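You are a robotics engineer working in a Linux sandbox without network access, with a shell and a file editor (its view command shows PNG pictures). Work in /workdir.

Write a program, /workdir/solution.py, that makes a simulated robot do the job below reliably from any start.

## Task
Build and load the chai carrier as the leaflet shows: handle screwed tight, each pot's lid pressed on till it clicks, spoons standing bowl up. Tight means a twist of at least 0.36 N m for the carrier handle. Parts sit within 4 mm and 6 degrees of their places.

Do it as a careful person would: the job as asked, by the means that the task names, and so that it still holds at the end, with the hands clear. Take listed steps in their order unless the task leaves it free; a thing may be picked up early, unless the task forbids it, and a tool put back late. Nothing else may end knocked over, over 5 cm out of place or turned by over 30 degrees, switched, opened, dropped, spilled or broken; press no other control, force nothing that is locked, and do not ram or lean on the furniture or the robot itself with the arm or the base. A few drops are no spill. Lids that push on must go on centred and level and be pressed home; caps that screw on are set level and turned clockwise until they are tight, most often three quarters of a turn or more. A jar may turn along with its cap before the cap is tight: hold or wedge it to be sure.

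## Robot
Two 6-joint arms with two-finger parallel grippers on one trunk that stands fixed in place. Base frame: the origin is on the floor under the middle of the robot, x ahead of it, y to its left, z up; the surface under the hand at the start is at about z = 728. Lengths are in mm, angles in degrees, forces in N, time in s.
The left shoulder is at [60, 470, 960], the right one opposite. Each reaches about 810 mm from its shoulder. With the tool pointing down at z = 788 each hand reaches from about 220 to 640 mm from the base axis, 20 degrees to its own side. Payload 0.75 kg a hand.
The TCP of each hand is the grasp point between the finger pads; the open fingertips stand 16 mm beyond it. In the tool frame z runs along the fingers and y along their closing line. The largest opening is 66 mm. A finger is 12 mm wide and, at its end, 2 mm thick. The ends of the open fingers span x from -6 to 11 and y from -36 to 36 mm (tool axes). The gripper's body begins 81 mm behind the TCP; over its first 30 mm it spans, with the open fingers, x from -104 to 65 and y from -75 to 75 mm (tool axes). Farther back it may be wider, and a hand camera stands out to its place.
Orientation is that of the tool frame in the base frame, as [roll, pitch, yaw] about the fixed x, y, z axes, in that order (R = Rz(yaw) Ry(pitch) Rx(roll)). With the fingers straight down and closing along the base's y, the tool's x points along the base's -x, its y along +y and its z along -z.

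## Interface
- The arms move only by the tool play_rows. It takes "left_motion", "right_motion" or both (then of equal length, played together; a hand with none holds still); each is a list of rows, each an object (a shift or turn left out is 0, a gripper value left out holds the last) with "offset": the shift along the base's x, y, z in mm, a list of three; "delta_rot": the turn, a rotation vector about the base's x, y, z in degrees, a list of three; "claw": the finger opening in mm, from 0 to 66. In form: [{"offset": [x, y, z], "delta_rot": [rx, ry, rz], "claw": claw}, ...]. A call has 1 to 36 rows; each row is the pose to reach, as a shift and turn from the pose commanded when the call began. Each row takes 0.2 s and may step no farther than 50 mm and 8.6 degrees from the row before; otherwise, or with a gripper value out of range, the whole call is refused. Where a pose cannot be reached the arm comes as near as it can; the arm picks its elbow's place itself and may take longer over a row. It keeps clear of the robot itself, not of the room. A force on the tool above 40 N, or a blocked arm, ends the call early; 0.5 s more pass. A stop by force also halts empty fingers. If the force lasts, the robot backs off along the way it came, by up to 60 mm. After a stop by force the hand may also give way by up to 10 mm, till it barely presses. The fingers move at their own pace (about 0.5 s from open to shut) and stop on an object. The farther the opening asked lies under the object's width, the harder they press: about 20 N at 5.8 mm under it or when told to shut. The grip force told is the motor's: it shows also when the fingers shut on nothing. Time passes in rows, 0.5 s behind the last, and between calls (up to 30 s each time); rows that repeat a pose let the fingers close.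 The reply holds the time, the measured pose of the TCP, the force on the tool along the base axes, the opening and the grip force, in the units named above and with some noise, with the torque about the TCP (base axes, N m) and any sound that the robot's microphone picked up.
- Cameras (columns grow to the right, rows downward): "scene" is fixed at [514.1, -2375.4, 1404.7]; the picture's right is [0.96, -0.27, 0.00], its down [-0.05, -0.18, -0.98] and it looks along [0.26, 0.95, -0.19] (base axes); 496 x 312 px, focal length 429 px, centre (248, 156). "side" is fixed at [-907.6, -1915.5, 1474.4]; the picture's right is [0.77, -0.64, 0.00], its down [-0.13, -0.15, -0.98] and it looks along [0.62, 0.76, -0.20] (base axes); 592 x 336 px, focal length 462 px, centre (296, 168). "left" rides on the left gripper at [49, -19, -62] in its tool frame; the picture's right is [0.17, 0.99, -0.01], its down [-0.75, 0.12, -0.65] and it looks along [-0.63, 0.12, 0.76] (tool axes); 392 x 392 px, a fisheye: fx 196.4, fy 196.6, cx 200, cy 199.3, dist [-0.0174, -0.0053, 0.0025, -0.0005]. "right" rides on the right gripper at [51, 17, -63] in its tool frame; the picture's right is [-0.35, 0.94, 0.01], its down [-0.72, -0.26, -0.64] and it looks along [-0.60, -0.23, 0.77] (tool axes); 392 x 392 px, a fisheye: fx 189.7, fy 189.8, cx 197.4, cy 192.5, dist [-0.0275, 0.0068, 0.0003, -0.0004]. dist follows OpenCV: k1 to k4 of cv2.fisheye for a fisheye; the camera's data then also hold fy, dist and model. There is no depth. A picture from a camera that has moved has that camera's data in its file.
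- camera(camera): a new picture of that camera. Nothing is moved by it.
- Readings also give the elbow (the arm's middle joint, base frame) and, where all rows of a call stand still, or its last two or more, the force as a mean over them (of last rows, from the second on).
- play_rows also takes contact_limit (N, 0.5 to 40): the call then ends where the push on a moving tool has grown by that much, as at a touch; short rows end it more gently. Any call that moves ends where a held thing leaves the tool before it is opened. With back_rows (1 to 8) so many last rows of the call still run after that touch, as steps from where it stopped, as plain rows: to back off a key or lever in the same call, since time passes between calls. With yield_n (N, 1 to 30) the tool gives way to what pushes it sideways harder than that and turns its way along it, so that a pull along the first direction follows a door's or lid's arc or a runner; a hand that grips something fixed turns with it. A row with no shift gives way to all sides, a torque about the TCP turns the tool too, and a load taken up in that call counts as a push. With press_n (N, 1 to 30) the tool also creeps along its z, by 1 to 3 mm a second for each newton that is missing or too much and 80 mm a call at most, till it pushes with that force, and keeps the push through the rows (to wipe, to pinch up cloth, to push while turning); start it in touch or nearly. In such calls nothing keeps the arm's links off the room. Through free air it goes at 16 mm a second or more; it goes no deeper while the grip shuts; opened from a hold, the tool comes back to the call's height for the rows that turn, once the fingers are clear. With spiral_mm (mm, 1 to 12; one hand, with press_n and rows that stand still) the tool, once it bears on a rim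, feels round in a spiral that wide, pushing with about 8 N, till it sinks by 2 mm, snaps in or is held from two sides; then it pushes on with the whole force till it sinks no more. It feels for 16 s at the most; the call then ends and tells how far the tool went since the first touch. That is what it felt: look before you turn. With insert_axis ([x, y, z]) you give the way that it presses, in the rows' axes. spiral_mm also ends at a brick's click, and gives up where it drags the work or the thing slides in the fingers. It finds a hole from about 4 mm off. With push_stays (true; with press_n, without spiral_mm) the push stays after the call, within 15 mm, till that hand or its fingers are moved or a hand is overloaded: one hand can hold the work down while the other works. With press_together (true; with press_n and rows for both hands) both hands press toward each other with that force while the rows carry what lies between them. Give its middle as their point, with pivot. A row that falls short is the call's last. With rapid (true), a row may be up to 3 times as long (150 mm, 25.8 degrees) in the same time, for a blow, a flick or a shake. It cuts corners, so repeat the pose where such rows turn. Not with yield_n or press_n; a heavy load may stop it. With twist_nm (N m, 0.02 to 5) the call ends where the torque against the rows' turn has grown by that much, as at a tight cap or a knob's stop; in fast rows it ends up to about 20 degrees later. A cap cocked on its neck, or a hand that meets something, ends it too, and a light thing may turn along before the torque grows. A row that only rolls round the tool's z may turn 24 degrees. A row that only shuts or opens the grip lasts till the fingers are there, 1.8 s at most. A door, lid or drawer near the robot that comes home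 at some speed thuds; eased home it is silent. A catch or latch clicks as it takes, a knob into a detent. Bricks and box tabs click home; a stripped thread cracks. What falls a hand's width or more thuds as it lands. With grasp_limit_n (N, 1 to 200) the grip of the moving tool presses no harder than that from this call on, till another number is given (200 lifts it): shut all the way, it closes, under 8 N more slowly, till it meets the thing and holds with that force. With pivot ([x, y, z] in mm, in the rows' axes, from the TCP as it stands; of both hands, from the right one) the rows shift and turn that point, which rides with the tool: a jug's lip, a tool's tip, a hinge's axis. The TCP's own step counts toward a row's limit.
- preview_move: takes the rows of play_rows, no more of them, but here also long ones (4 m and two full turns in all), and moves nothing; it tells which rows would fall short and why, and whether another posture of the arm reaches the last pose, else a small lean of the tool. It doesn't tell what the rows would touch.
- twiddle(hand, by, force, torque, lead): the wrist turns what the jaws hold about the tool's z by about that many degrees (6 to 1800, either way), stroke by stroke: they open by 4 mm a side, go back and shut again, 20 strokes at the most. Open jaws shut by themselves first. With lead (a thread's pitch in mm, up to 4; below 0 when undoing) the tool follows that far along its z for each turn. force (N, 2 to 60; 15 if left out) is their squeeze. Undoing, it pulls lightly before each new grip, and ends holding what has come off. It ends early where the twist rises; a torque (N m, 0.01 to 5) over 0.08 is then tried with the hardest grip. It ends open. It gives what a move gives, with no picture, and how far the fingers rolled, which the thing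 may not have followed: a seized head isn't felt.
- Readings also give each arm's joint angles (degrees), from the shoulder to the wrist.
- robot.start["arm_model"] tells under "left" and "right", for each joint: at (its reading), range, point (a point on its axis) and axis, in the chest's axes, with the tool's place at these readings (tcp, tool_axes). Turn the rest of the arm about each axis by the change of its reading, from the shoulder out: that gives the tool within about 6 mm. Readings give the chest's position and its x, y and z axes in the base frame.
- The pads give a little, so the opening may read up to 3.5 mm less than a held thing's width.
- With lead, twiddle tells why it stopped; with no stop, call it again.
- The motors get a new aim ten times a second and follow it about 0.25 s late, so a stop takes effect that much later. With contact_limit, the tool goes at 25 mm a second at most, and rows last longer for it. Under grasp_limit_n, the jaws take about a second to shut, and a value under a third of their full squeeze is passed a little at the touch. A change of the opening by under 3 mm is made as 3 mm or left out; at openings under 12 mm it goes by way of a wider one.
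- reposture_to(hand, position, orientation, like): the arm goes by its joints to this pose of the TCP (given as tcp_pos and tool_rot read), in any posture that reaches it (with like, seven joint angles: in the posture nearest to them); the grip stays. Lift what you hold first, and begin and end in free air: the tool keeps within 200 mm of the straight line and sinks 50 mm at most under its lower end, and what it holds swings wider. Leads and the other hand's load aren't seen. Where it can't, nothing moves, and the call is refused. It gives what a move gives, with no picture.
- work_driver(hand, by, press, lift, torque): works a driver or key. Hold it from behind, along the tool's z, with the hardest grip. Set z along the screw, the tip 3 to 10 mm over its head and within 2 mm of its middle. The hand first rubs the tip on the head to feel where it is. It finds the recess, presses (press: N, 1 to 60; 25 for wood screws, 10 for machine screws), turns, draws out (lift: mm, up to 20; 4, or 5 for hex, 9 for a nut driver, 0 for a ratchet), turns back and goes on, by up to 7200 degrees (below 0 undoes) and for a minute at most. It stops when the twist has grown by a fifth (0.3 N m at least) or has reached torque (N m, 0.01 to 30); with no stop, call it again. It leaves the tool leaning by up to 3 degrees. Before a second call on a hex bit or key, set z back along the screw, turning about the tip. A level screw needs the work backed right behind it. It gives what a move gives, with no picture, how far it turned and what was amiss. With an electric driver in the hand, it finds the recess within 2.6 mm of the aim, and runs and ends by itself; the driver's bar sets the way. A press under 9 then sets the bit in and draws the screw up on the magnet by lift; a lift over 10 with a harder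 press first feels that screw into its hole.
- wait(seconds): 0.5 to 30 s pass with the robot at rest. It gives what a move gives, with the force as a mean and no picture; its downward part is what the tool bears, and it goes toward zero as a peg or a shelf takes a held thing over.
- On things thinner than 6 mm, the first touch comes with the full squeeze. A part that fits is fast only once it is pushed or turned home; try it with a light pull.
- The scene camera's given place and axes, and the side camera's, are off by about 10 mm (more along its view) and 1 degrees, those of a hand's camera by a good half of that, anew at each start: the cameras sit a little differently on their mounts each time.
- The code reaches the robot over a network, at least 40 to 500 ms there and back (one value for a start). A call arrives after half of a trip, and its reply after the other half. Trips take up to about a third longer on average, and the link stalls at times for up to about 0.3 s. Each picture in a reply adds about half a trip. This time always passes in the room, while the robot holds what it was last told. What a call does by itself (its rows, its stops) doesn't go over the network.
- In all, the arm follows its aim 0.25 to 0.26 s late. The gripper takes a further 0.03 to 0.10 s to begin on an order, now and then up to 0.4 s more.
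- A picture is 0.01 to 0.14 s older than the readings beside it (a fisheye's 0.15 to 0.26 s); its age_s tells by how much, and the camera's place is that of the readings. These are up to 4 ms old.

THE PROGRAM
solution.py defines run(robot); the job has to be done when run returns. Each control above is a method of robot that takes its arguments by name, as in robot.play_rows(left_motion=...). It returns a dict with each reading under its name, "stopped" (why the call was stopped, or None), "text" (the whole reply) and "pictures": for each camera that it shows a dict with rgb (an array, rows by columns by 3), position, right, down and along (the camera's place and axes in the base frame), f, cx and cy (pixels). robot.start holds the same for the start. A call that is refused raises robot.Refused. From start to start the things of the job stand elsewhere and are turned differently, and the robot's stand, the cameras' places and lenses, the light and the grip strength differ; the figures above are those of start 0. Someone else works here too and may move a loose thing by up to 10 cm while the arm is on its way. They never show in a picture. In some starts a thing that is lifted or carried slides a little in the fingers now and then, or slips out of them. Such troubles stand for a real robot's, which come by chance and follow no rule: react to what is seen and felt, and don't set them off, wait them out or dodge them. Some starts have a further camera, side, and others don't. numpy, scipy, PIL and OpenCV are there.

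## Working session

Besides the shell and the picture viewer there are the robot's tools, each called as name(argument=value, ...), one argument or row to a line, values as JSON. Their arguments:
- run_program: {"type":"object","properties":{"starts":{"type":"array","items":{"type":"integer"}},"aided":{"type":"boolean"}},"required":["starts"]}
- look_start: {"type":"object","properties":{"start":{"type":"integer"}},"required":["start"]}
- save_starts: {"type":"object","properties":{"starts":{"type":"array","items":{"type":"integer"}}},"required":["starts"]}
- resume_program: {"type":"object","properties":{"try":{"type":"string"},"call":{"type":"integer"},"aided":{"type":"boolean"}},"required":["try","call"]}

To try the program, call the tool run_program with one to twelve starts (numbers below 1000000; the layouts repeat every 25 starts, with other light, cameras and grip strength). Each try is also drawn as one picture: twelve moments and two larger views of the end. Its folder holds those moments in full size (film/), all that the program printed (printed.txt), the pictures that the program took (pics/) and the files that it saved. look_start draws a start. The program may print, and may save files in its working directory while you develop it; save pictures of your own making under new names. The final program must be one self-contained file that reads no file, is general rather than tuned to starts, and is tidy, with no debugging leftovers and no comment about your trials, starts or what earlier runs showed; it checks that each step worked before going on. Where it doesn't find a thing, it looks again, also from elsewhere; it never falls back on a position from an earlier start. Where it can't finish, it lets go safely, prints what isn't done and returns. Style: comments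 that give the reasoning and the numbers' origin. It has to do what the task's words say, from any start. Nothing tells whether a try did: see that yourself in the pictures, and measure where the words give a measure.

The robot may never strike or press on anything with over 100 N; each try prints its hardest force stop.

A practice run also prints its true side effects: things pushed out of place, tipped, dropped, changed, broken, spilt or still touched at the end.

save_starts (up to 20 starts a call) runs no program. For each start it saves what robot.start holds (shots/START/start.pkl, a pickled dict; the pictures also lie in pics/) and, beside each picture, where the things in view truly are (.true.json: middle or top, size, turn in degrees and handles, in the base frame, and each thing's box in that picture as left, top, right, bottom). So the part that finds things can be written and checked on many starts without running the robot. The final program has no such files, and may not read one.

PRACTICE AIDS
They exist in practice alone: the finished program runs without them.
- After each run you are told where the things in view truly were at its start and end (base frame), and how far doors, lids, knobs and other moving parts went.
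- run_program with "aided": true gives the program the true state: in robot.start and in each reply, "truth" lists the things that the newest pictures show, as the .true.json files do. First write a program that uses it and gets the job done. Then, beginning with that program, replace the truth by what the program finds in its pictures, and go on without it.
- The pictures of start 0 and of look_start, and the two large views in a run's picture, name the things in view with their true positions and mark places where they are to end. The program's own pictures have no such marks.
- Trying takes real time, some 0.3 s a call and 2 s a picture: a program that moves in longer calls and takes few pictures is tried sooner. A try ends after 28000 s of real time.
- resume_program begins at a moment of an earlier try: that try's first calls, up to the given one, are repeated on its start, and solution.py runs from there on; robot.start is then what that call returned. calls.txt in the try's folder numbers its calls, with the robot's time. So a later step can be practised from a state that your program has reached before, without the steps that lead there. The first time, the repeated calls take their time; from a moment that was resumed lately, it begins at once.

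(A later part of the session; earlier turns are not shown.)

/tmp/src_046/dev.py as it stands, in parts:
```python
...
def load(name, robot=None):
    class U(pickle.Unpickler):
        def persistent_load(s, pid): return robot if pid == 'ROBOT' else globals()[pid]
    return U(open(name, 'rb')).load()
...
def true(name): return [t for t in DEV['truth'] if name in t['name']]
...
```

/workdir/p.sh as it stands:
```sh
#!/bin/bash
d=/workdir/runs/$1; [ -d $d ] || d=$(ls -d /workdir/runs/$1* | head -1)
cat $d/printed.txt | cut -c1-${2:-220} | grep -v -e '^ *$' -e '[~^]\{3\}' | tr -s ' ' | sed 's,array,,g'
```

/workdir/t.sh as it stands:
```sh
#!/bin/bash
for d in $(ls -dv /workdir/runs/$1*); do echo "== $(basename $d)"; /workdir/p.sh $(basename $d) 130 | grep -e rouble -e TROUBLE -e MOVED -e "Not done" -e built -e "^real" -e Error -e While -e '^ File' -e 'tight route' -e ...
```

run_program(
  starts=[223,248,200,201,202,203,204,205,206,209,210,211],
  aided=true,
)

```text
start 223: the program ran to its end; ended at 1603 s after 921 calls; force stops 0; side effects: none; picture: runs/052_start223/film.png
truly, at the start (base frame, mm): carrier base middle [564.0, -110.0, 758.0], turned -87.0 degrees; spacer sleeve middle [448.0, -389.0, 747.0], turned -103.0 degrees; ring plate middle [383.0, -107.0, 747.0], turned 89.0 degrees; cutting glass middle [377.0, 104.0, 772.0], turned 78.0 degrees; cutting glass middle [321.0, 161.0, 772.0], turned -96.0 degrees; cutting glass middle [590.0, 107.0, 772.0], turned -9.0 degrees; cutting glass middle [461.0, 231.0, 772.0], turned 89.0 degrees; cutting glass middle [612.0, -325.0, 772.0], turned 0.0 degrees; cutting glass middle [428.0, -514.0, 772.0], turned -65.0 degrees; white sugar pot middle [606.0, 183.0, 765.0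], turned 63.0 degrees; green fennel pot middle [473.0, 92.0, 765.0], turned 87.0 degrees; stirring spoon middle [354.0, -387.0, 796.0], turned -7.0 degrees; stirring spoon middle [357.0, -433.0, 796.0], turned 166.0 degrees; carrier handle middle [288.0, -349.0, 737.0], turned 144.0 degrees; white pot lid middle [715.0, -415.0, 743.0], turned 117.0 degrees; green pot lid middle [531.0, -448.0, 743.0], turned -40.0 degrees
truly, at the end (base frame, mm): carrier base middle [555.0, -105.0, 758.0], turned -89.0 degrees; spacer sleeve middle [555.0, -105.0, 752.0], turned -163.0 degrees; ring plate middle [556.0, -104.0, 770.0], turned -89.0 degrees; cutting glass middle [514.0, -56.0, 777.0], turned -130.0 degrees; cutting glass middle [592.0, 25.0, 777.0], turned -25.0 degrees; cutting glass middle [592.0, -55.0, 777.0], turned -19.0 degrees; cutting glass middle [513.0, 24.0, 777.0], turned 69.0 degrees; cutting glass middle [517.0, -153.0, 777.0], turned -48.0 degrees; cutting glass middle [596.0, -154.0, 777.0], turned -155.0 degrees; white sugar pot middle [597.0, -230.0, 770.0], turned 0.0 degrees; green fennel pot middle [519.0, -233.0, 770.0], turned 105.0 degrees; stirring spoon middle [611.0, -101.0, 795.0], turned 156.0 degrees; stirring spoon middle [500.0, -108.0, 795.0], turned -171.0 degrees; carrier handle middle [555.0, -105.0, 842.0], turned -170.0 degrees; white pot lid middle [597.0, -230.0, 809.0], turned -125.0 degrees; green pot lid middle [519.0, -233.0, 809.0], turned -4.0 degrees

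start 248: the program ran to its end; ended at 1873 s after 909 calls; force stops 0; side effects: none; picture: runs/052_start248/film.png
truly, at the start (base frame, mm): carrier base middle [564.0, -111.0, 750.0], turned -87.0 degrees; spacer sleeve middle [448.0, -389.0, 739.0], turned -103.0 degrees; ring plate middle [383.0, -107.0, 740.0], turned 89.0 degrees; cutting glass middle [377.0, 104.0, 765.0], turned 78.0 degrees; cutting glass middle [321.0, 161.0, 765.0], turned -96.0 degrees; cutting glass middle [590.0, 107.0, 765.0], turned -9.0 degrees; cutting glass middle [461.0, 231.0, 765.0], turned 89.0 degrees; cutting glass middle [612.0, -325.0, 765.0], turned 0.0 degrees; cutting glass middle [428.0, -514.0, 765.0], turned -65.0 degrees; white sugar pot middle [606.0, 183.0, 757.0], turned 63.0 degrees; green fennel pot middle [473.0, 92.0, 757.0], turned 87.0 degrees; stirring spoon middle [354.0, -387.0, 788.0], turned -7.0 degrees; stirring spoon middle [357.0, -433.0, 788.0], turned 166.0 degrees; carrier handle middle [288.0, -349.0, 730.0], turned 144.0 degrees; white pot lid middle [715.0, -415.0, 736.0], turned 117.0 degrees; green pot lid middle [530.0, -448.0, 736.0], turned -40.0 degrees
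truly, at the end (base frame, mm): carrier base middle [560.0, -110.0, 750.0], turned -93.0 degrees; spacer sleeve middle [561.0, -111.0, 744.0], turned 57.0 degrees; ring plate middle [560.0, -110.0, 763.0], turned -93.0 degrees; cutting glass middle [522.0, -60.0, 770.0], turned -128.0 degrees; cutting glass middle [605.0, 16.0, 770.0], turned -29.0 degrees; cutting glass middle [602.0, -63.0, 770.0], turned -12.0 degrees; cutting glass middle [525.0, 20.0, 770.0], turned 66.0 degrees; cutting glass middle [516.0, -157.0, 770.0], turned -53.0 degrees; cutting glass middle [596.0, -162.0, 770.0], turned -158.0 degrees; white sugar pot middle [593.0, -241.0, 762.0], turned 30.0 degrees; green fennel pot middle [514.0, -237.0, 762.0], turned 174.0 degrees; stirring spoon middle [620.0, -112.0, 787.0], turned 169.0 degrees; stirring spoon middle [504.0, -111.0, 787.0], turned 178.0 degrees; carrier handle middle [560.0, -110.0, 835.0], turned -173.0 degrees; white pot lid middle [593.0, -241.0, 802.0], turned -127.0 degrees; green pot lid middle [514.0, -237.0, 802.0], turned -7.0 degrees

start 200: the program ran to its end; ended at 1530 s after 882 calls; force stops 0; side effects: none; picture: runs/052_start200/film.png
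truly, at the start (base frame, mm): carrier base middle [554.0, 19.0, 760.0], turned -101.0 degrees; spacer sleeve middle [410.0, -347.0, 749.0], turned -123.0 degrees; ring plate middle [339.0, 1.0, 749.0], turned 92.0 degrees; cutting glass middle [497.0, -400.0, 774.0], turned -138.0 degrees; cutting glass middle [292.0, 387.0, 774.0], turned -138.0 degrees; cutting glass middle [403.0, 269.0, 774.0], turned 19.0 degrees; cutting glass middle [507.0, 334.0, 774.0], turned -68.0 degrees; cutting glass middle [764.0, 327.0, 774.0], turned -46.0 degrees; cutting glass middle [758.0, -216.0, 774.0], turned 13.0 degrees; white sugar pot middle [330.0, 253.0, 767.0], turned 76.0 degrees; green fennel pot middle [559.0, 260.0, 767.0], turned -41.0 degrees; stirring spoon middle [315.0, -263.0, 798.0], turned 116.0 degrees; stirring spoon middle [301.0, -306.0, 798.0], turned 159.0 degrees; carrier handle middle [530.0, -258.0, 744.0], turned 180.0 degrees; white pot lid middle [653.0, -245.0, 745.0], turned -159.0 degrees; green pot lid middle [425.0, -264.0, 745.0], turned -17.0 degrees
truly, at the end (base frame, mm): carrier base middle [553.0, 0.0, 760.0], turned -102.0 degrees; ring plate middle [553.0, 1.0, 772.0], turned -102.0 degrees; cutting glass middle [580.0, -56.0, 779.0], turned 140.0 degrees; cutting glass middle [523.0, 56.0, 779.0], turned 30.0 degrees; cutting glass middle [502.0, -39.0, 779.0], turned 157.0 degrees; cutting glass middle [601.0, 42.0, 779.0], turned 72.0 degrees; cutting glass middle [619.0, 118.0, 779.0], turned -138.0 degrees; cutting glass middle [539.0, 136.0, 779.0], turned 42.0 degrees; white sugar pot middle [565.0, -132.0, 772.0], turned -166.0 degrees; green fennel pot middle [485.0, -115.0, 772.0], turned -143.0 degrees; stirring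 spoon middle [609.0, -7.0, 797.0], turned -87.0 degrees; stirring spoon middle [493.0, 12.0, 797.0], turned 161.0 degrees; carrier handle middle [553.0, 0.0, 844.0], turned -169.0 degrees; white pot lid middle [565.0, -132.0, 811.0], turned -92.0 degrees; green pot lid middle [485.0, -115.0, 811.0], turned -18.0 degrees; blue tiffin tin middle [416.0, -483.0, 756.0], turned 41.0 degrees

start 201: the program ran to its end; ended at 1476 s after 894 calls; force stops 0; side effects: none; picture: runs/052_start201/film.png
truly, at the start (base frame, mm): carrier base middle [566.0, -40.0, 749.0], turned -84.0 degrees; spacer sleeve middle [516.0, -291.0, 738.0], turned -34.0 degrees; ring plate middle [379.0, -43.0, 738.0], turned 92.0 degrees; cutting glass middle [344.0, 206.0, 764.0], turned -131.0 degrees; cutting glass middle [715.0, -369.0, 764.0], turned -26.0 degrees; cutting glass middle [532.0, 194.0, 764.0], turned 2.0 degrees; cutting glass middle [480.0, 296.0, 764.0], turned -136.0 degrees; cutting glass middle [419.0, -254.0, 764.0], turned -137.0 degrees; cutting glass middle [610.0, 317.0, 764.0], turned 9.0 degrees; white sugar pot middle [645.0, 257.0, 756.0], turned -180.0 degrees; green fennel pot middle [300.0, 313.0, 756.0], turned -36.0 degrees; stirring spoon middle [345.0, -321.0, 787.0], turned -37.0 degrees; stirring spoon middle [352.0, -362.0, 787.0], turned -47.0 degrees; carrier handle middle [347.0, -403.0, 733.0], turned 73.0 degrees; white pot lid middle [477.0, -378.0, 734.0], turned -88.0 degrees; green pot lid middle [654.0, -319.0, 734.0], turned 172.0 degrees
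truly, at the end (base frame, mm): carrier base middle [564.0, -40.0, 749.0], turned -88.0 degrees; spacer sleeve middle [564.0, -40.0, 743.0], turned -119.0 degrees; ring plate middle [564.0, -41.0, 761.0], turned 92.0 degrees; cutting glass middle [601.0, 11.0, 769.0], turned 11.0 degrees; cutting glass middle [605.0, -88.0, 769.0], turned 105.0 degrees; cutting glass middle [521.0, 7.0, 769.0], turned 104.0 degrees; cutting glass middle [599.0, 90.0, 769.0], turned -173.0 degrees; cutting glass middle [527.0, -90.0, 769.0], turned 19.0 degrees; cutting glass middle [517.0, 86.0, 769.0], turned -99.0 degrees; white sugar pot middle [608.0, -168.0, 761.0], turned 76.0 degrees; green fennel pot middle [528.0, -171.0, 761.0], turned 5.0 degrees; stirring spoon middle [503.0, -42.0, 786.0], turned 143.0 degrees; stirring spoon middle [620.0, -41.0, 786.0], turned -54.0 degrees; carrier handle middle [564.0, -40.0, 834.0], turned 49.0 degrees; white pot lid middle [608.0, -168.0, 801.0], turned -61.0 degrees; green pot lid middle [528.0, -171.0, 801.0], turned -104.0 degrees

start 202: the program ran to its end; ended at 671 s after 321 calls; force stops 0; side effects: none; picture: runs/052_start202/film.png
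truly, at the start (base frame, mm): carrier base middle [598.0, -484.0, 761.0], turned -135.0 degrees; spacer sleeve middle [466.0, -707.0, 750.0], turned -160.0 degrees; ring plate middle [460.0, -338.0, 751.0], turned -123.0 degrees; cutting glass middle [597.0, -145.0, 776.0], turned -25.0 degrees; cutting glass middle [707.0, -90.0, 776.0], turned 173.0 degrees; cutting glass middle [523.0, -738.0, 776.0], turned -135.0 degrees; cutting glass middle [522.0, -108.0, 776.0], turned 157.0 degrees; cutting glass middle [776.0, -257.0, 776.0], turned 84.0 degrees; cutting glass middle [586.0, -60.0, 776.0], turned -9.0 degrees; white sugar pot middle [653.0, -234.0, 768.0], turned 72.0 degrees; green fennel pot middle [372.0, -653.0, 768.0], turned 69.0 degrees; stirring spoon middle [294.0, -566.0, 799.0], turned -128.0 degrees; stirring spoon middle [267.0, -601.0, 799.0], turned -137.0 degrees; carrier handle middle [277.0, -527.0, 748.0], turned -102.0 degrees; white pot lid middle [323.0, -724.0, 747.0], turned 117.0 degrees; green pot lid middle [453.0, -787.0, 747.0], turned 146.0 degrees
truly, at the end (base frame, mm): carrier base middle [597.0, -484.0, 761.0], turned -135.0 degrees; spacer sleeve middle [597.0, -485.0, 755.0], turned -124.0 degrees; ring plate middle [598.0, -484.0, 774.0], turned 45.0 degrees; cutting glass middle [597.0, -145.0, 776.0], turned -25.0 degrees; cutting glass middle [707.0, -90.0, 776.0], turned 173.0 degrees; cutting glass middle [523.0, -738.0, 776.0], turned -135.0 degrees; cutting glass middle [522.0, -108.0, 776.0], turned 157.0 degrees; cutting glass middle [776.0, -257.0, 776.0], turned 84.0 degrees; cutting glass middle [586.0, -60.0, 776.0], turned -9.0 degrees; white sugar pot middle [653.0, -234.0, 768.0], turned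 72.0 degrees; green fennel pot middle [372.0, -653.0, 768.0], turned 69.0 degrees; stirring spoon middle [294.0, -566.0, 799.0], turned -128.0 degrees; stirring spoon middle [267.0, -601.0, 799.0], turned -137.0 degrees; carrier handle middle [277.0, -527.0, 748.0], turned -102.0 degrees; white pot lid middle [323.0, -724.0, 747.0], turned 117.0 degrees; green pot lid middle [453.0, -787.0, 747.0], turned 146.0 degrees

start 203: the program ran to its end; ended at 1418 s after 839 calls; force stops 0; side effects: none; picture: runs/052_start203/film.png
truly, at the start (base frame, mm): carrier base middle [553.0, 61.0, 758.0], turned -95.0 degrees; spacer sleeve middle [363.0, -213.0, 747.0], turned 31.0 degrees; ring plate middle [371.0, 29.0, 748.0], turned 88.0 degrees; cutting glass middle [533.0, -258.0, 773.0], turned 163.0 degrees; cutting glass middle [350.0, 363.0, 773.0], turned 156.0 degrees; cutting glass middle [490.0, 310.0, 773.0], turned 127.0 degrees; cutting glass middle [326.0, 268.0, 773.0], turned 10.0 degrees; cutting glass middle [694.0, 359.0, 773.0], turned 107.0 degrees; cutting glass middle [570.0, 382.0, 773.0], turned 102.0 degrees; white sugar pot middle [420.0, 380.0, 765.0], turned 6.0 degrees; green fennel pot middle [425.0, -199.0, 765.0], turned 153.0 degrees; stirring spoon middle [297.0, -239.0, 796.0], turned 24.0 degrees; stirring spoon middle [314.0, -282.0, 796.0], turned -60.0 degrees; carrier handle middle [276.0, -210.0, 807.0], turned -129.0 degrees; white pot lid middle [646.0, -297.0, 744.0], turned -79.0 degrees; green pot lid middle [410.0, -313.0, 744.0], turned -75.0 degrees
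truly, at the end (base frame, mm): carrier base middle [553.0, 69.0, 758.0], turned -86.0 degrees; spacer sleeve middle [553.0, 69.0, 752.0], turned -55.0 degrees; ring plate middle [552.0, 70.0, 771.0], turned 94.0 degrees; cutting glass middle [594.0, 23.0, 778.0], turned 157.0 degrees; cutting glass middle [508.0, 117.0, 778.0], turned -20.0 degrees; cutting glass middle [588.0, 123.0, 778.0], turned -48.0 degrees; cutting glass middle [517.0, 17.0, 778.0], turned -15.0 degrees; cutting glass middle [502.0, 195.0, 778.0], turned -28.0 degrees; cutting glass middle [581.0, 201.0, 778.0], turned 55.0 degrees; white sugar pot middle [600.0, -56.0, 770.0], turned 119.0 degrees; green fennel pot middle [521.0, -61.0, 770.0], turned -163.0 degrees; stirring spoon middle [497.0, 69.0, 795.0], turned -8.0 degrees; stirring spoon middle [608.0, 72.0, 795.0], turned -60.0 degrees; carrier handle middle [553.0, 69.0, 843.0], turned -125.0 degrees; white pot lid middle [600.0, -56.0, 810.0], turned -45.0 degrees; green pot lid middle [521.0, -61.0, 810.0], turned -51.0 degrees

start 204: the program ran to its end; ended at 1576 s after 876 calls; force stops 0; side effects: none; picture: runs/052_start204/film.png
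truly, at the start (base frame, mm): carrier base middle [549.0, 4.0, 745.0], turned -84.0 degrees; spacer sleeve middle [379.0, -414.0, 734.0], turned 108.0 degrees; ring plate middle [374.0, -25.0, 734.0], turned 94.0 degrees; cutting glass middle [310.0, 218.0, 759.0], turned 112.0 degrees; cutting glass middle [306.0, 310.0, 759.0], turned 30.0 degrees; cutting glass middle [427.0, 202.0, 759.0], turned -88.0 degrees; cutting glass middle [590.0, -419.0, 759.0], turned 87.0 degrees; cutting glass middle [517.0, 236.0, 759.0], turned -32.0 degrees; cutting glass middle [553.0, -243.0, 759.0], turned -115.0 degrees; white sugar pot middle [613.0, 281.0, 752.0], turned 114.0 degrees; green fennel pot middle [444.0, 312.0, 752.0], turned 149.0 degrees; stirring spoon middle [355.0, -292.0, 783.0], turned -81.0 degrees; stirring spoon middle [367.0, -337.0, 783.0], turned -166.0 degrees; carrier handle middle [484.0, -330.0, 729.0], turned 3.0 degrees; white pot lid middle [758.0, -325.0, 730.0], turned -3.0 degrees; green pot lid middle [582.0, -311.0, 730.0], turned 127.0 degrees
truly, at the end (base frame, mm): carrier base middle [548.0, 6.0, 745.0], turned -86.0 degrees; spacer sleeve middle [548.0, 6.0, 739.0], turned -13.0 degrees; ring plate middle [547.0, 5.0, 757.0], turned 94.0 degrees; cutting glass middle [502.0, 51.0, 764.0], turned -44.0 degrees; cutting glass middle [497.0, 131.0, 764.0], turned -64.0 degrees; cutting glass middle [582.0, 59.0, 764.0], turned -4.0 degrees; cutting glass middle [589.0, -41.0, 764.0], turned 121.0 degrees; cutting glass middle [578.0, 136.0, 764.0], turned -57.0 degrees; cutting glass middle [511.0, -47.0, 764.0], turned -31.0 degrees; white sugar pot middle [595.0, -119.0, 757.0], turned 147.0 degrees; green fennel pot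 middle [516.0, -126.0, 757.0], turned -167.0 degrees; stirring spoon middle [602.0, 6.0, 782.0], turned 130.0 degrees; stirring spoon middle [487.0, -3.0, 782.0], turned 176.0 degrees; carrier handle middle [548.0, 6.0, 829.0], turned -167.0 degrees; white pot lid middle [595.0, -119.0, 796.0], turned 111.0 degrees; green pot lid middle [516.0, -126.0, 796.0], turned 151.0 degrees

start 205: the program ran to its end; ended at 1869 s after 916 calls; force stops 0; side effects: none; picture: runs/052_start205/film.png
truly, at the start (base frame, mm): carrier base middle [562.0, -29.0, 754.0], turned -91.0 degrees; spacer sleeve middle [351.0, -373.0, 743.0], turned -162.0 degrees; ring plate middle [388.0, 2.0, 743.0], turned 88.0 degrees; cutting glass middle [364.0, 251.0, 768.0], turned 30.0 degrees; cutting glass middle [347.0, 322.0, 768.0], turned 129.0 degrees; cutting glass middle [514.0, 223.0, 768.0], turned 77.0 degrees; cutting glass middle [590.0, 327.0, 768.0], turned 93.0 degrees; cutting glass middle [663.0, 202.0, 768.0], turned 100.0 degrees; cutting glass middle [692.0, 293.0, 768.0], turned 152.0 degrees; white sugar pot middle [598.0, -357.0, 761.0], turned -89.0 degrees; green fennel pot middle [563.0, -275.0, 761.0], turned 31.0 degrees; stirring spoon middle [354.0, -276.0, 792.0], turned -79.0 degrees; stirring spoon middle [363.0, -320.0, 792.0], turned -158.0 degrees; carrier handle middle [296.0, -219.0, 737.0], turned -56.0 degrees; white pot lid middle [437.0, -236.0, 739.0], turned 85.0 degrees; green pot lid middle [464.0, -390.0, 739.0], turned 142.0 degrees
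truly, at the end (base frame, mm): carrier base middle [552.0, -9.0, 754.0], turned -89.0 degrees; spacer sleeve middle [553.0, -8.0, 747.0], turned 151.0 degrees; ring plate middle [552.0, -9.0, 766.0], turned 91.0 degrees; cutting glass middle [592.0, 43.0, 773.0], turned -149.0 degrees; cutting glass middle [512.0, 41.0, 773.0], turned -40.0 degrees; cutting glass middle [512.0, -60.0, 773.0], turned 48.0 degrees; cutting glass middle [589.0, 120.0, 773.0], turned 52.0 degrees; cutting glass middle [593.0, -58.0, 773.0], turned -129.0 degrees; cutting glass middle [509.0, 118.0, 773.0], turned -7.0 degrees; white sugar pot middle [593.0, -137.0, 766.0], turned -18.0 degrees; green fennel pot middle [513.0, -138.0, 766.0], turned 54.0 degrees; stirring spoon middle [612.0, -5.0, 791.0], turned 113.0 degrees; stirring spoon middle [497.0, -8.0, 791.0], turned -158.0 degrees; carrier handle middle [552.0, -9.0, 838.0], turned -157.0 degrees; white pot lid middle [593.0, -137.0, 805.0], turned 126.0 degrees; green pot lid middle [513.0, -138.0, 805.0], turned -177.0 degrees

start 206: the program ran to its end; ended at 1806 s after 1067 calls; force stops 0; side effects: none; picture: runs/052_start206/film.png
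truly, at the start (base frame, mm): carrier base middle [534.0, 23.0, 759.0], turned -91.0 degrees; spacer sleeve middle [570.0, -303.0, 748.0], turned 20.0 degrees; ring plate middle [352.0, -33.0, 749.0], turned 92.0 degrees; cutting glass middle [355.0, 219.0, 774.0], turned 100.0 degrees; cutting glass middle [300.0, 337.0, 774.0], turned 108.0 degrees; cutting glass middle [574.0, -244.0, 774.0], turned 4.0 degrees; cutting glass middle [665.0, -202.0, 774.0], turned -12.0 degrees; cutting glass middle [560.0, 243.0, 774.0], turned -129.0 degrees; cutting glass middle [708.0, 330.0, 774.0], turned 93.0 degrees; white sugar pot middle [383.0, 303.0, 766.0], turned 140.0 degrees; green fennel pot middle [471.0, 231.0, 766.0], turned 98.0 degrees; stirring spoon middle [336.0, -296.0, 797.0], turned -107.0 degrees; stirring spoon middle [342.0, -339.0, 797.0], turned -63.0 degrees; carrier handle middle [458.0, -346.0, 743.0], turned 11.0 degrees; white pot lid middle [747.0, -351.0, 745.0], turned -95.0 degrees; green pot lid middle [389.0, -396.0, 745.0], turned -39.0 degrees
truly, at the end (base frame, mm): carrier base middle [525.0, 19.0, 759.0], turned -80.0 degrees; spacer sleeve middle [525.0, 19.0, 753.0], turned -1.0 degrees; ring plate middle [525.0, 19.0, 771.0], turned -80.0 degrees; cutting glass middle [556.0, 77.0, 779.0], turned -47.0 degrees; cutting glass middle [540.0, 152.0, 779.0], turned 92.0 degrees; cutting glass middle [572.0, -23.0, 779.0], turned 35.0 degrees; cutting glass middle [494.0, -37.0, 779.0], turned -20.0 degrees; cutting glass middle [475.0, 62.0, 779.0], turned -179.0 degrees; cutting glass middle [462.0, 138.0, 779.0], turned -6.0 degrees; white sugar pot middle [585.0, -99.0, 771.0], turned 100.0 degrees; green fennel pot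 middle [661.0, 2.0, 755.0], turned -41.0 degrees; stirring spoon middle [335.0, -296.0, 797.0], turned -107.0 degrees; stirring spoon middle [341.0, -340.0, 797.0], turned -63.0 degrees; carrier handle middle [525.0, 19.0, 844.0], turned 64.0 degrees; white pot lid middle [747.0, -351.0, 745.0], turned -95.0 degrees; green pot lid middle [389.0, -396.0, 745.0], turned -39.0 degrees

start 209: the program ran to its end; ended at 1572 s after 904 calls; force stops 0; side effects: none; picture: runs/052_start209/film.png
truly, at the start (base frame, mm): carrier base middle [550.0, -30.0, 746.0], turned -94.0 degrees; spacer sleeve middle [406.0, -405.0, 735.0], turned -26.0 degrees; ring plate middle [360.0, 3.0, 735.0], turned 98.0 degrees; cutting glass middle [688.0, -280.0, 760.0], turned -16.0 degrees; cutting glass middle [341.0, 313.0, 760.0], turned 90.0 degrees; cutting glass middle [420.0, 250.0, 760.0], turned -4.0 degrees; cutting glass middle [435.0, 325.0, 760.0], turned 7.0 degrees; cutting glass middle [535.0, -276.0, 760.0], turned -39.0 degrees; cutting glass middle [518.0, 289.0, 760.0], turned 143.0 degrees; white sugar pot middle [322.0, 228.0, 753.0], turned -159.0 degrees; green fennel pot middle [550.0, 219.0, 753.0], turned -176.0 degrees; stirring spoon middle [299.0, -287.0, 784.0], turned -179.0 degrees; stirring spoon middle [324.0, -320.0, 784.0], turned 131.0 degrees; carrier handle middle [315.0, -440.0, 730.0], turned -116.0 degrees; white pot lid middle [444.0, -359.0, 731.0], turned 38.0 degrees; green pot lid middle [406.0, -216.0, 731.0], turned 100.0 degrees
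truly, at the end (base frame, mm): carrier base middle [549.0, -26.0, 746.0], turned -93.0 degrees; ring plate middle [549.0, -26.0, 758.0], turned 87.0 degrees; cutting glass middle [507.0, -74.0, 765.0], turned 21.0 degrees; cutting glass middle [515.0, 104.0, 765.0], turned -173.0 degrees; cutting glass middle [589.0, 23.0, 765.0], turned 164.0 degrees; cutting glass middle [596.0, 101.0, 765.0], turned -35.0 degrees; cutting glass middle [586.0, -77.0, 765.0], turned -72.0 degrees; cutting glass middle [510.0, 25.0, 765.0], turned 1.0 degrees; white sugar pot middle [580.0, -155.0, 758.0], turned -46.0 degrees; green fennel pot middle [502.0, -151.0, 758.0], turned -159.0 degrees; stirring spoon middle [489.0, -25.0, 783.0], turned 178.0 degrees; stirring spoon middle [608.0, -26.0, 783.0], turned 108.0 degrees; carrier handle middle [549.0, -26.0, 830.0], turned -167.0 degrees; white pot lid middle [580.0, -155.0, 797.0], turned 62.0 degrees; green pot lid middle [502.0, -151.0, 797.0], turned 78.0 degrees; spoon block middle [300.0, -277.0, 736.0], turned -94.0 degrees

start 210: the program ran to its end; ended at 1473 s after 860 calls; force stops 0; side effects: none; picture: runs/052_start210/film.png
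truly, at the start (base frame, mm): carrier base middle [538.0, 106.0, 755.0], turned -79.0 degrees; spacer sleeve middle [479.0, -290.0, 744.0], turned -127.0 degrees; ring plate middle [350.0, 88.0, 745.0], turned -76.0 degrees; cutting glass middle [305.0, 299.0, 770.0], turned -41.0 degrees; cutting glass middle [585.0, -160.0, 770.0], turned 18.0 degrees; cutting glass middle [224.0, 388.0, 770.0], turned 0.0 degrees; cutting glass middle [393.0, 355.0, 770.0], turned 146.0 degrees; cutting glass middle [548.0, 398.0, 770.0], turned 7.0 degrees; cutting glass middle [614.0, 505.0, 770.0], turned -144.0 degrees; white sugar pot middle [418.0, 458.0, 762.0], turned -132.0 degrees; green fennel pot middle [428.0, -318.0, 762.0], turned -53.0 degrees; stirring spoon middle [398.0, -167.0, 793.0], turned -104.0 degrees; stirring spoon middle [404.0, -208.0, 793.0], turned -5.0 degrees; carrier handle middle [450.0, -222.0, 739.0], turned 136.0 degrees; white pot lid middle [685.0, -229.0, 741.0], turned 57.0 degrees; green pot lid middle [570.0, -250.0, 741.0], turned 86.0 degrees
truly, at the end (base frame, mm): carrier base middle [539.0, 112.0, 755.0], turned -76.0 degrees; spacer sleeve middle [538.0, 112.0, 749.0], turned 20.0 degrees; ring plate middle [538.0, 112.0, 768.0], turned 104.0 degrees; cutting glass middle [513.0, 54.0, 775.0], turned -115.0 degrees; cutting glass middle [588.0, 73.0, 775.0], turned 121.0 degrees; cutting glass middle [546.0, 246.0, 775.0], turned -37.0 degrees; cutting glass middle [565.0, 171.0, 775.0], turned -121.0 degrees; cutting glass middle [487.0, 152.0, 775.0], turned 115.0 degrees; cutting glass middle [468.0, 228.0, 775.0], turned 100.0 degrees; white sugar pot middle [607.0, -1.0, 767.0], turned -81.0 degrees; green fennel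 pot middle [528.0, -23.0, 767.0], turned 61.0 degrees; stirring spoon middle [592.0, 123.0, 792.0], turned 155.0 degrees; stirring spoon middle [479.0, 99.0, 792.0], turned 22.0 degrees; carrier handle middle [539.0, 112.0, 840.0], turned 169.0 degrees; white pot lid middle [607.0, -1.0, 807.0], turned 141.0 degrees; green pot lid middle [528.0, -23.0, 807.0], turned 120.0 degrees

start 211: the program ran to its end; ended at 1639 s after 858 calls; force stops 0; side effects: none; picture: runs/052_start211/film.png
truly, at the start (base frame, mm): carrier base middle [561.0, 24.0, 753.0], turned -92.0 degrees; spacer sleeve middle [465.0, -287.0, 742.0], turned 77.0 degrees; ring plate middle [384.0, 39.0, 743.0], turned 85.0 degrees; cutting glass middle [512.0, 280.0, 768.0], turned -39.0 degrees; cutting glass middle [525.0, -236.0, 768.0], turned -79.0 degrees; cutting glass middle [456.0, -198.0, 768.0], turned 89.0 degrees; cutting glass middle [498.0, 367.0, 768.0], turned -174.0 degrees; cutting glass middle [617.0, 256.0, 768.0], turned 100.0 degrees; cutting glass middle [356.0, 370.0, 768.0], turned -121.0 degrees; white sugar pot middle [690.0, 334.0, 760.0], turned -16.0 degrees; green fennel pot middle [360.0, 263.0, 760.0], turned -153.0 degrees; stirring spoon middle [350.0, -304.0, 791.0], turned -55.0 degrees; stirring spoon middle [335.0, -345.0, 791.0], turned -36.0 degrees; carrier handle middle [315.0, -246.0, 737.0], turned 138.0 degrees; white pot lid middle [546.0, -310.0, 739.0], turned 3.0 degrees; green pot lid middle [654.0, -292.0, 739.0], turned -13.0 degrees
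truly, at the end (base frame, mm): carrier base middle [569.0, 31.0, 753.0], turned -92.0 degrees; spacer sleeve middle [569.0, 31.0, 747.0], turned 7.0 degrees; ring plate middle [569.0, 32.0, 765.0], turned 87.0 degrees; cutting glass middle [611.0, 80.0, 773.0], turned 139.0 degrees; cutting glass middle [607.0, -21.0, 773.0], turned -103.0 degrees; cutting glass middle [526.0, -16.0, 773.0], turned -63.0 degrees; cutting glass middle [615.0, 157.0, 773.0], turned 133.0 degrees; cutting glass middle [530.0, 83.0, 773.0], turned 67.0 degrees; cutting glass middle [535.0, 162.0, 773.0], turned -63.0 degrees; white sugar pot middle [602.0, -98.0, 765.0], turned -77.0 degrees; green fennel pot middle [522.0, -94.0, 765.0], turned -98.0 degrees; stirring spoon middle [624.0, 32.0, 790.0], turned 110.0 degrees; stirring spoon middle [509.0, 38.0, 790.0], turned -5.0 degrees; carrier handle middle [569.0, 31.0, 838.0], turned 69.0 degrees; white pot lid middle [602.0, -98.0, 805.0], turned 32.0 degrees; green pot lid middle [522.0, -94.0, 805.0], turned 43.0 degrees
```

```bash
cd /workdir && ./t.sh 052 12
```

```text
== 052_start200
The carrier is built and loaded.
real 1789 MB 466 cpu 127
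== 052_start201
Trouble with the near spoon in its hole: the spoon is not where it should be.
[807/127] TROUBLE Trouble at insert>fetch>pick>grasp>look_closely
The carrier is built and loaded.
real 1788 MB 468 cpu 119
== 052_start202
Trouble with the carrier within reach: no hand can get at the rest.
[167/50] TROUBLE Trouble at bring_near>pick>grasp>get_ready
Trouble with the carrier within reach: no hand can get at the rest.
[178/54] TROUBLE Trouble at bring_near>pick>grasp>get_ready
Trouble with the carrier within reach: no hand can get at the rest.
[224/74] TROUBLE Trouble at bring_near>pick>grasp>get_ready
Trouble with the carrier within reach: no hand can get at the rest.
[270/94] TROUBLE Trouble at bring_near>pick>grasp>get_ready
Trouble with the carrier within reach: no hand can get at the rest.
[317/114] TROUBLE Trouble at bring_near>pick>grasp>get_ready
Not done: the carrier within reach; the handle screwed on tight; glass 1 in its hole; glass 2 in its hole; glass 3 in its hole; gl
real 758 MB 577 cpu 145
== 052_start203
The carrier is built and loaded.
real 1624 MB 438 cpu 105
== 052_start204
[656/108] !!MOVED green fennel pot [444.0, 312.0, 752.0] [369.0, 305.0, 752.0] 0 hands [93, 765]
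Trouble with the green pot in its hole: the green pot is not where it should be.
[658/109] TROUBLE Trouble at insert>fetch>pick>grasp>look_closely
The carrier is built and loaded.
real 1797 MB 395 cpu 107
== 052_start205
Trouble with the handle screwed on tight: the handle cannot be placed as it is held.
[277/71] TROUBLE Trouble at screw_on_handle>insert>hover>best_place
The carrier is built and loaded.
real 2068 MB 724 cpu 123
== 052_start206
Trouble with the ring plate on the base: the plate cannot be placed as it is held.
[166/58] TROUBLE Trouble at fit_plate>best_place
[304/92] !!MOVED carrier handle [456.0, -346.0, 773.0] [420.0, -303.0, 743.0] 91 hands [761, 150]
[304/92] robot says {'stopped': 'stopped in row 14 (right hand): the held thing left the tool; the commanded pose is now the me
Trouble with the handle screwed on tight: the handle has slipped out of the fingers.
[304/92] TROUBLE Trouble at screw_on_handle>insert>hover>travel>_devfollow>follow>play
[815/147] robot says {'stopped': 'stopped in row 7 (right hand): the held thing left the tool; the commanded pose is now the me
Trouble with the green pot in its hole: the green pot has slipped out of the fingers.
[815/147] TROUBLE Trouble at insert>fetch>pick>move>_devfollow>follow>play
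Trouble with the green pot in its hole: the right arm cannot reach [547. 33. 777.].
[835/152] TROUBLE Trouble at insert>fetch>pick>grasp>settle>move
Trouble with the green pot in its hole: the right arm cannot reach [546. 31. 780.].
== 052_start209
The carrier is built and loaded.
real 1772 MB 726 cpu 141
== 052_start210
The carrier is built and loaded.
real 1770 MB 1000 cpu 146
== 052_start211
The carrier is built and loaded.
real 1857 MB 656 cpu 102
== 052_start223
[187/59] !!MOVED green fennel pot [473.0, 92.0, 765.0] [497.0, 148.0, 765.0] 0 hands [116, 623]
[188/59] !!MOVED green fennel pot [497.0, 148.0, 765.0] [504.0, 165.0, 765.0] 0 hands [144, 639]
Trouble with the green pot in its hole: the green pot is not where it should be.
[664/107] TROUBLE Trouble at insert>fetch>pick>grasp>look_closely
The carrier is built and loaded.
real 1816 MB 636 cpu 124
== 052_start248
[87/38] !!MOVED spacer sleeve [448.0, -389.0, 739.0] [454.0, -444.0, 739.0] 0 hands [903, 76]
Trouble with the sleeve on the stud: the sleeve is not where it should be.
[89/39] TROUBLE Trouble at insert>fetch>pick>grasp>look_closely
[620/106] robot says {'stopped': 'stopped in row 4 (right hand): the held thing left the tool; the commanded pose is now the me
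Trouble with the plate's rest out of the way: the rest has slipped out of the fingers.
[620/106] TROUBLE Trouble at clear_way>move_rest>pick>move>_devfollow>follow>play
The carrier is built and loaded.
real 2095 MB 425 cpu 130
```

View /workdir/runs/052_start202/film.png

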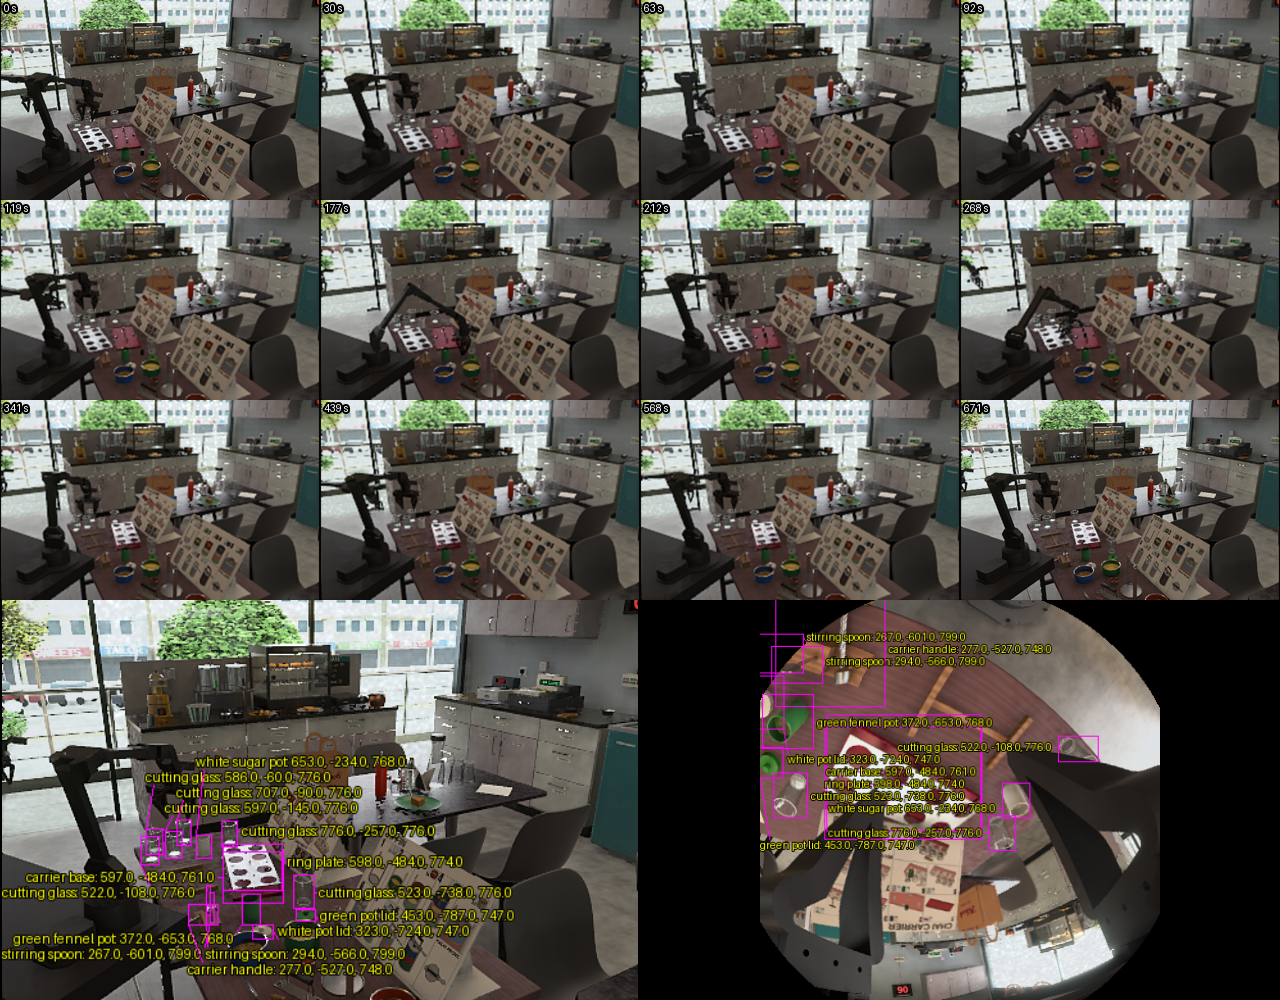

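```bash
cd /workdir && ./p.sh 052_start206 200 | sed -n '/CHECKPOINT 12/,$p' | head -70; ls shots | wc -l; ls shots/25 shots/25/pics; du -sh shots runs; df -h . | tail -1
```

```text
[787/142] CHECKPOINT 12 clock 1290.9
[787/142] PLAN green pot left False 4.84 27.98 28.0 [-0.6 -1.1 62.9] [523.8 8.1 730.3]
[792/143] seen green pot 2.22 [-1.8 -0.9 -0.5 0. 0. 0. ]
[794/143] at [-0.4 -0.3 -1.5 -0.1 0. 0.1]
[795/143] width 47.6 [-0.5 -0.3 -1.2 -0.2 -0.1 0.1]
[797/144] hold green pot 0.94 94 [-0.9 0.1 -1. 0. 0.9 -0. ] 47.6
[800/145] hold green pot 0.95 92 [ 0.5 0.1 -0.5 -0. -0. 0. ] 47.6
[802/145] put [-0.7 -2. -1.3]
[805/146] seen green pot 2.1 [-1.2 -1.8 -1.1 -0. -0. 0. ]
[805/146] PLAN green pot right True 1.39 28.0 28.0 [ 1.2 -0.2 62.9] [ 332.6 -155.3 737.4]
[811/147] seen green pot 2.24 [ 0.6 3.1 -0.4 0. 0. 0. ]
[813/147] at [ 0.1 0.4 -0.5 -0.1 0. -0.3]
[814/147] width 47.3 [ 0.1 0.4 -0.5 -0.1 0. -0.3]
[815/147] robot says {'stopped': 'stopped in row 7 (right hand): the held thing left the tool; the commanded pose is now the measured one', 'stopped in row 7 (right hand)': 'the held thing left the
Trouble with the green pot in its hole: the green pot has slipped out of the fingers.
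[815/147] TROUBLE Trouble at insert>fetch>pick>move>_devfollow>follow>play
[822/148] carrier 0.83 307 [-1. -1.3 0.9 0.1 0.1 0.1]
[830/151] looked again []
[830/151] PLAN green pot right True 4.32 55.9 35.0 [ 0.6 3.1 60.2] [ 331.4 -154.5 735.2]
[835/152] seen green pot 1.91 [ 5.5 2. 0. 0.1 -0.1 -7.3]
Trouble with the green pot in its hole: the right arm cannot reach [547. 33. 777.].
[835/152] TROUBLE Trouble at insert>fetch>pick>grasp>settle>move
[841/153] carrier 0.84 302 [-0.5 0.2 1.4 0.1 0.1 0. ]
[886/174] looked again []
[886/174] PLAN green pot right True 4.58 54.51 35.0 [ 0.6 3.1 60.2] [ 331.7 -154. 735.6]
[891/175] seen green pot 2.26 [ 3.6 -1.3 -1.8 -1.5 1.3 -7.6]
Trouble with the green pot in its hole: the right arm cannot reach [546. 31. 780.].
[891/175] TROUBLE Trouble at insert>fetch>pick>grasp>settle>move
[897/176] carrier 0.82 306 [ 0.4 -0.1 1. 0.1 0.1 -0. ]
[942/197] looked again []
[942/197] PLAN green pot right True 5.1 54.77 35.0 [ 0.6 3.1 60.2] [ 331.5 -154.4 735.3]
[947/198] seen green pot 2.25 [ 3.5 -1.2 0.4 -1.2 1. -6.9]
Trouble with the green pot in its hole: the right arm cannot reach [547. 31. 780.].
[947/198] TROUBLE Trouble at insert>fetch>pick>grasp>settle>move
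[953/199] carrier 0.82 307 [ 0. -0.2 1. 0.1 0.1 -0. ]
[998/220] looked again []
[998/220] PLAN green pot left True inf 89.29 0.0 [ 2.5 0. 62. ] [ 331.3 -154.4 735.3]
Trouble with the green pot in its hole: no hand can get at the green pot.
[998/220] TROUBLE Trouble at insert>fetch>pick>grasp>get_ready
[1001/220] PUSH right 1.0 -31.03 181.66 -7.03 7.0 -130.0 [ 1.6 86.3 4.6]
[1007/220] towed [ 2. -2.1 -0.5 0.3 0. 0.4] [([408.0, -15.0, 759.0], -86.0, 0)] [([408.0, -15.0, 844.0], 58.0, 0)]
[1011/221] carrier 0.81 340 [ 1.8 -1.4 1.5 0.2 0.1 -1.3]
[1011/221] PUSH right 0.76 -28.27 128.56 -5.22 7.0 -120.0 [-2.1 86.3 4.6]
[1016/221] towed [ 3.2 -1.8 0.2 0.5 -0. 0.4] [([461.0, -5.0, 759.0], -90.0, 0)] [([461.0, -5.0, 844.0], 55.0, 0)]
[1022/222] carrier 0.86 323 [ 5.8 -1.3 0.8 0.1 -0.1 -3.6]
[1022/222] PUSH left 0.58 -28.21 74.17 -1.35 14.0 -140.0 [-19.8 82.7 5.1]
[1027/222] towed [-2.8 3. -0.8 -0.1 -0.1 0. ] [([506.0, 23.0, 759.0], -76.0, 0)] [([506.0, 23.0, 844.0], 68.0, 0)]
[1031/223] carrier 0.31 319 [-2.8 1. -0.7 -0. 0. 5.1]
[1035/225] PUSH left 0.8 5.22 27.9 -15.21 14.0 -110.0 [72.1 86.7 3.9]
[1041/225] towed [-0.9 0.8 0.8 -0.1 -0. 0.4] [([525.0, 19.0, 759.0], -80.0, 0)] [([525.0, 19.0, 844.0], 64.0, 0)]
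[1046/226] carrier 0.9 319 [ 2.8 -6.5 1. 0.1 0. -4. ]
[1046/226] PLAN rest right True 1.04 8.03 8.0 [ 89. -22.8 19.3] [339.7 -17.1 730.3]
[1051/227] seen rest 2.11 [ 0.1 -0.2 0.9 0. -0. 0. ]
[1053/227] at [ 0. -0.3 1. 0. -0.1 -0.1]
[1054/227] width 10.9 [-0.9 0.5 1.1 -0.1 -0.1 0. ]
[1056/228] hold rest 0.9 63 [ 0.6 -0.4 -0.4 -0.5 -3.2 -0.3] 10.9
[1059/229] hold rest 0.9 67 [-0.3 -0.4 0.7 -0.4 0.5 -0.7] 10.9
[1061/229] put [ 1. -0.4 0.4]
[1064/230] seen rest 1.82 [ 1.2 0.2 0.2 0. -0. 0.3]
[1064/230] CHECKPOINT 13 clock 1798.5
Not done: the green pot in its hole; the white lid pressed on; the green lid pressed on; the far spoon in its hole; the near spoon in its hole.
real 1942 MB 679 cpu 142
87
shots/25:
pics
start.pkl

shots/25/pics:
000_left.json
000_left.png
000_left.true.json
000_right.json
000_right.png
000_right.true.json
000_scene.json
000_scene.png
000_scene.true.json
000_side.json
000_side.png
000_side.true.json
261M	shots
9.3G	runs
/dev/vda        252G   12G   70G  15% /
```

save_starts(
  starts=[227,252,277,302,327,352,377,402,427,452,477,502,527,552,577,602,627,652,677,702],
)

```text
shots/227: start.pkl, pics/000_scene.true.json, pics/000_right.true.json, pics/000_left.true.json, pics/000_side.true.json
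shots/252: start.pkl, pics/000_scene.true.json, pics/000_right.true.json, pics/000_left.true.json, pics/000_side.true.json
shots/277: start.pkl, pics/000_scene.true.json, pics/000_right.true.json, pics/000_left.true.json, pics/000_side.true.json
shots/302: start.pkl, pics/000_scene.true.json, pics/000_right.true.json, pics/000_left.true.json, pics/000_side.true.json
shots/327: start.pkl, pics/000_scene.true.json, pics/000_right.true.json, pics/000_left.true.json, pics/000_side.true.json
shots/352: start.pkl, pics/000_scene.true.json, pics/000_right.true.json, pics/000_left.true.json, pics/000_side.true.json
shots/377: start.pkl, pics/000_scene.true.json, pics/000_right.true.json, pics/000_left.true.json, pics/000_side.true.json
shots/402: start.pkl, pics/000_scene.true.json, pics/000_right.true.json, pics/000_left.true.json, pics/000_side.true.json
shots/427: start.pkl, pics/000_scene.true.json, pics/000_right.true.json, pics/000_left.true.json, pics/000_side.true.json
shots/452: start.pkl, pics/000_scene.true.json, pics/000_right.true.json, pics/000_left.true.json, pics/000_side.true.json
shots/477: start.pkl, pics/000_scene.true.json, pics/000_right.true.json, pics/000_left.true.json, pics/000_side.true.json
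shots/502: start.pkl, pics/000_scene.true.json, pics/000_right.true.json, pics/000_left.true.json, pics/000_side.true.json
shots/527: start.pkl, pics/000_scene.true.json, pics/000_right.true.json, pics/000_left.true.json, pics/000_side.true.json
shots/552: start.pkl, pics/000_scene.true.json, pics/000_right.true.json, pics/000_left.true.json, pics/000_side.true.json
shots/577: start.pkl, pics/000_scene.true.json, pics/000_right.true.json, pics/000_left.true.json, pics/000_side.true.json
shots/602: start.pkl, pics/000_scene.true.json, pics/000_right.true.json, pics/000_left.true.json, pics/000_side.true.json
shots/627: start.pkl, pics/000_scene.true.json, pics/000_right.true.json, pics/000_left.true.json, pics/000_side.true.json
shots/652: start.pkl, pics/000_scene.true.json, pics/000_right.true.json, pics/000_left.true.json, pics/000_side.true.json
shots/677: start.pkl, pics/000_scene.true.json, pics/000_right.true.json, pics/000_left.true.json, pics/000_side.true.json
shots/702: start.pkl, pics/000_scene.true.json, pics/000_right.true.json, pics/000_left.true.json, pics/000_side.true.json
```

```bash
cd /workdir/tools && cat > stands.py <<'EOF'
import json,glob,os,sys,pickle,numpy as np
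def truth(s):
    out={}
    for f in glob.glob(f'../shots/{s}/pics/*.true.json'):
        j=json.load(open(f))
        items=j if isinstance(j,list) else j.get('things',j)
        for t in items:
            m=t.get('middle') or t.get('top')
            out.setdefault(t['name'],set()).add((*map(round,m),round(t.get('turn',t.get('turned',0)) or 0)))
    return out
if __name__=='__main__':
    ss=sorted(int(os.path.basename(d)) for d in glob.glob('../shots/*') if os.path.basename(d).isdigit())
    by={}
    for s in ss: by.setdefault(s%25,[]).append(s)
    for l in sorted(by):
        if len(sys.argv)>1 and l not in eval(sys.argv[1]): continue
        groups={}
        for s in by[l]:
            b=sorted(truth(s).get('carrier base',[(0,0,0,0)]))[0]
            for k in groups:
                if abs(k[0]-b[0])+abs(k[1]-b[1])<12: groups[k].append(s);break
            else: groups[b]=[s]
        print(l,' | '.join(f'{k[0]},{k[1]},{k[3]}: {v if len(v)<4 else len(v)}' for k,v in groups.items()))
EOF
head -c 600 ../shots/227/pics/000_scene.true.json; echo; python3 stands.py
```

```text
{"time_s": 0.0, "things": [{"name": "carrier base", "centre": [531.0, -21.0, 745.0], "size": [330.0, 154.0, 56.0], "yaw": -90.0, "tilt": 0, "foot_top_z": [717.0, 773.0], "box": [252, 135, 329, 175]}, {"name": "spacer sleeve", "centre": [595.0, -271.0, 734.0], "size": [22.0, 22.0, 34.0], "yaw": -115.0, "tilt": 0, "foot_top_z": [717.0, 751.0], "box": [345, 147, 352, 155]}, {"name": "ring plate", "centre": [331.0, -15.0, 734.0], "size": [324.0, 148.0, 3.0], "yaw": -78.0, "tilt": 0, "foot_top_z": [733.0, 736.0], "box": [243, 174, 331, 208]}, {"name": "cutting glass", "centre": [290.0, 218.0, 759.0Traceback (most recent call last):
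  File "/workdir/tools/stands.py", line 19, in <module>
    b=sorted(truth(s).get('carrier base',[(0,0,0,0)]))[0]
             ~~~~~^^^
  File "/workdir/tools/stands.py", line 9, in truth
    out.setdefault(t['name'],set()).add((*map(round,m),round(t.get('turn',t.get('turned',0)) or 0)))
                                          ~~~^^^^^^^^^
TypeError: 'NoneType' object is not iterable
```

```bash
cd /workdir/tools && sed -i "s/m=t.get('middle') or t.get('top')/m=t.get('centre') or t.get('top')/; s/t.get('turn',t.get('turned',0))/t.get('yaw',0)/" stands.py && python3 stands.py
```

```text
0 554,19,-101: 6
1 566,-40,-84: [1, 26, 51]
2 549,136,-90: 7 | 569,38,-90: 12 | 531,-21,-90: [227] | 597,-484,-135: [252, 402] | 525,489,-90: [377]
3 553,61,-95: [3, 53] | 551,-39,-95: [28]
4 549,4,-84: [4, 29, 54]
5 625,115,-91: [5] | 562,-29,-91: [30] | 607,-84,-91: [55, 80]
6 534,23,-91: [6, 31, 56]
7 487,-118,81: 5
8 542,-37,-89: [8, 33, 58]
9 550,-30,-94: [9, 34, 59]
10 538,106,-79: [10, 35, 60]
11 561,24,-92: [11, 36, 61]
12 555,8,-80: [12, 37, 62]
13 610,28,-88: [13] | 613,-72,-88: [38] | 510,25,-88: [63, 88, 113]
14 567,1,-63: [14, 39] | 531,147,-63: [64]
15 512,19,-81: [15] | 566,-26,-81: [40, 65]
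16 544,133,-86: [16, 41, 66]
17 556,44,-93: [17, 42, 67]
18 598,-67,-85: [18, 43] | 580,32,-85: [68]
19 569,105,-95: [19, 44, 69]
20 592,-99,-91: 4
21 588,-49,-100: [21] | 597,51,-100: 5
22 602,-69,-89: [22, 47, 72]
23 564,-111,-87: [23, 48, 73]
24 574,-21,-92: [24, 49, 74]
```

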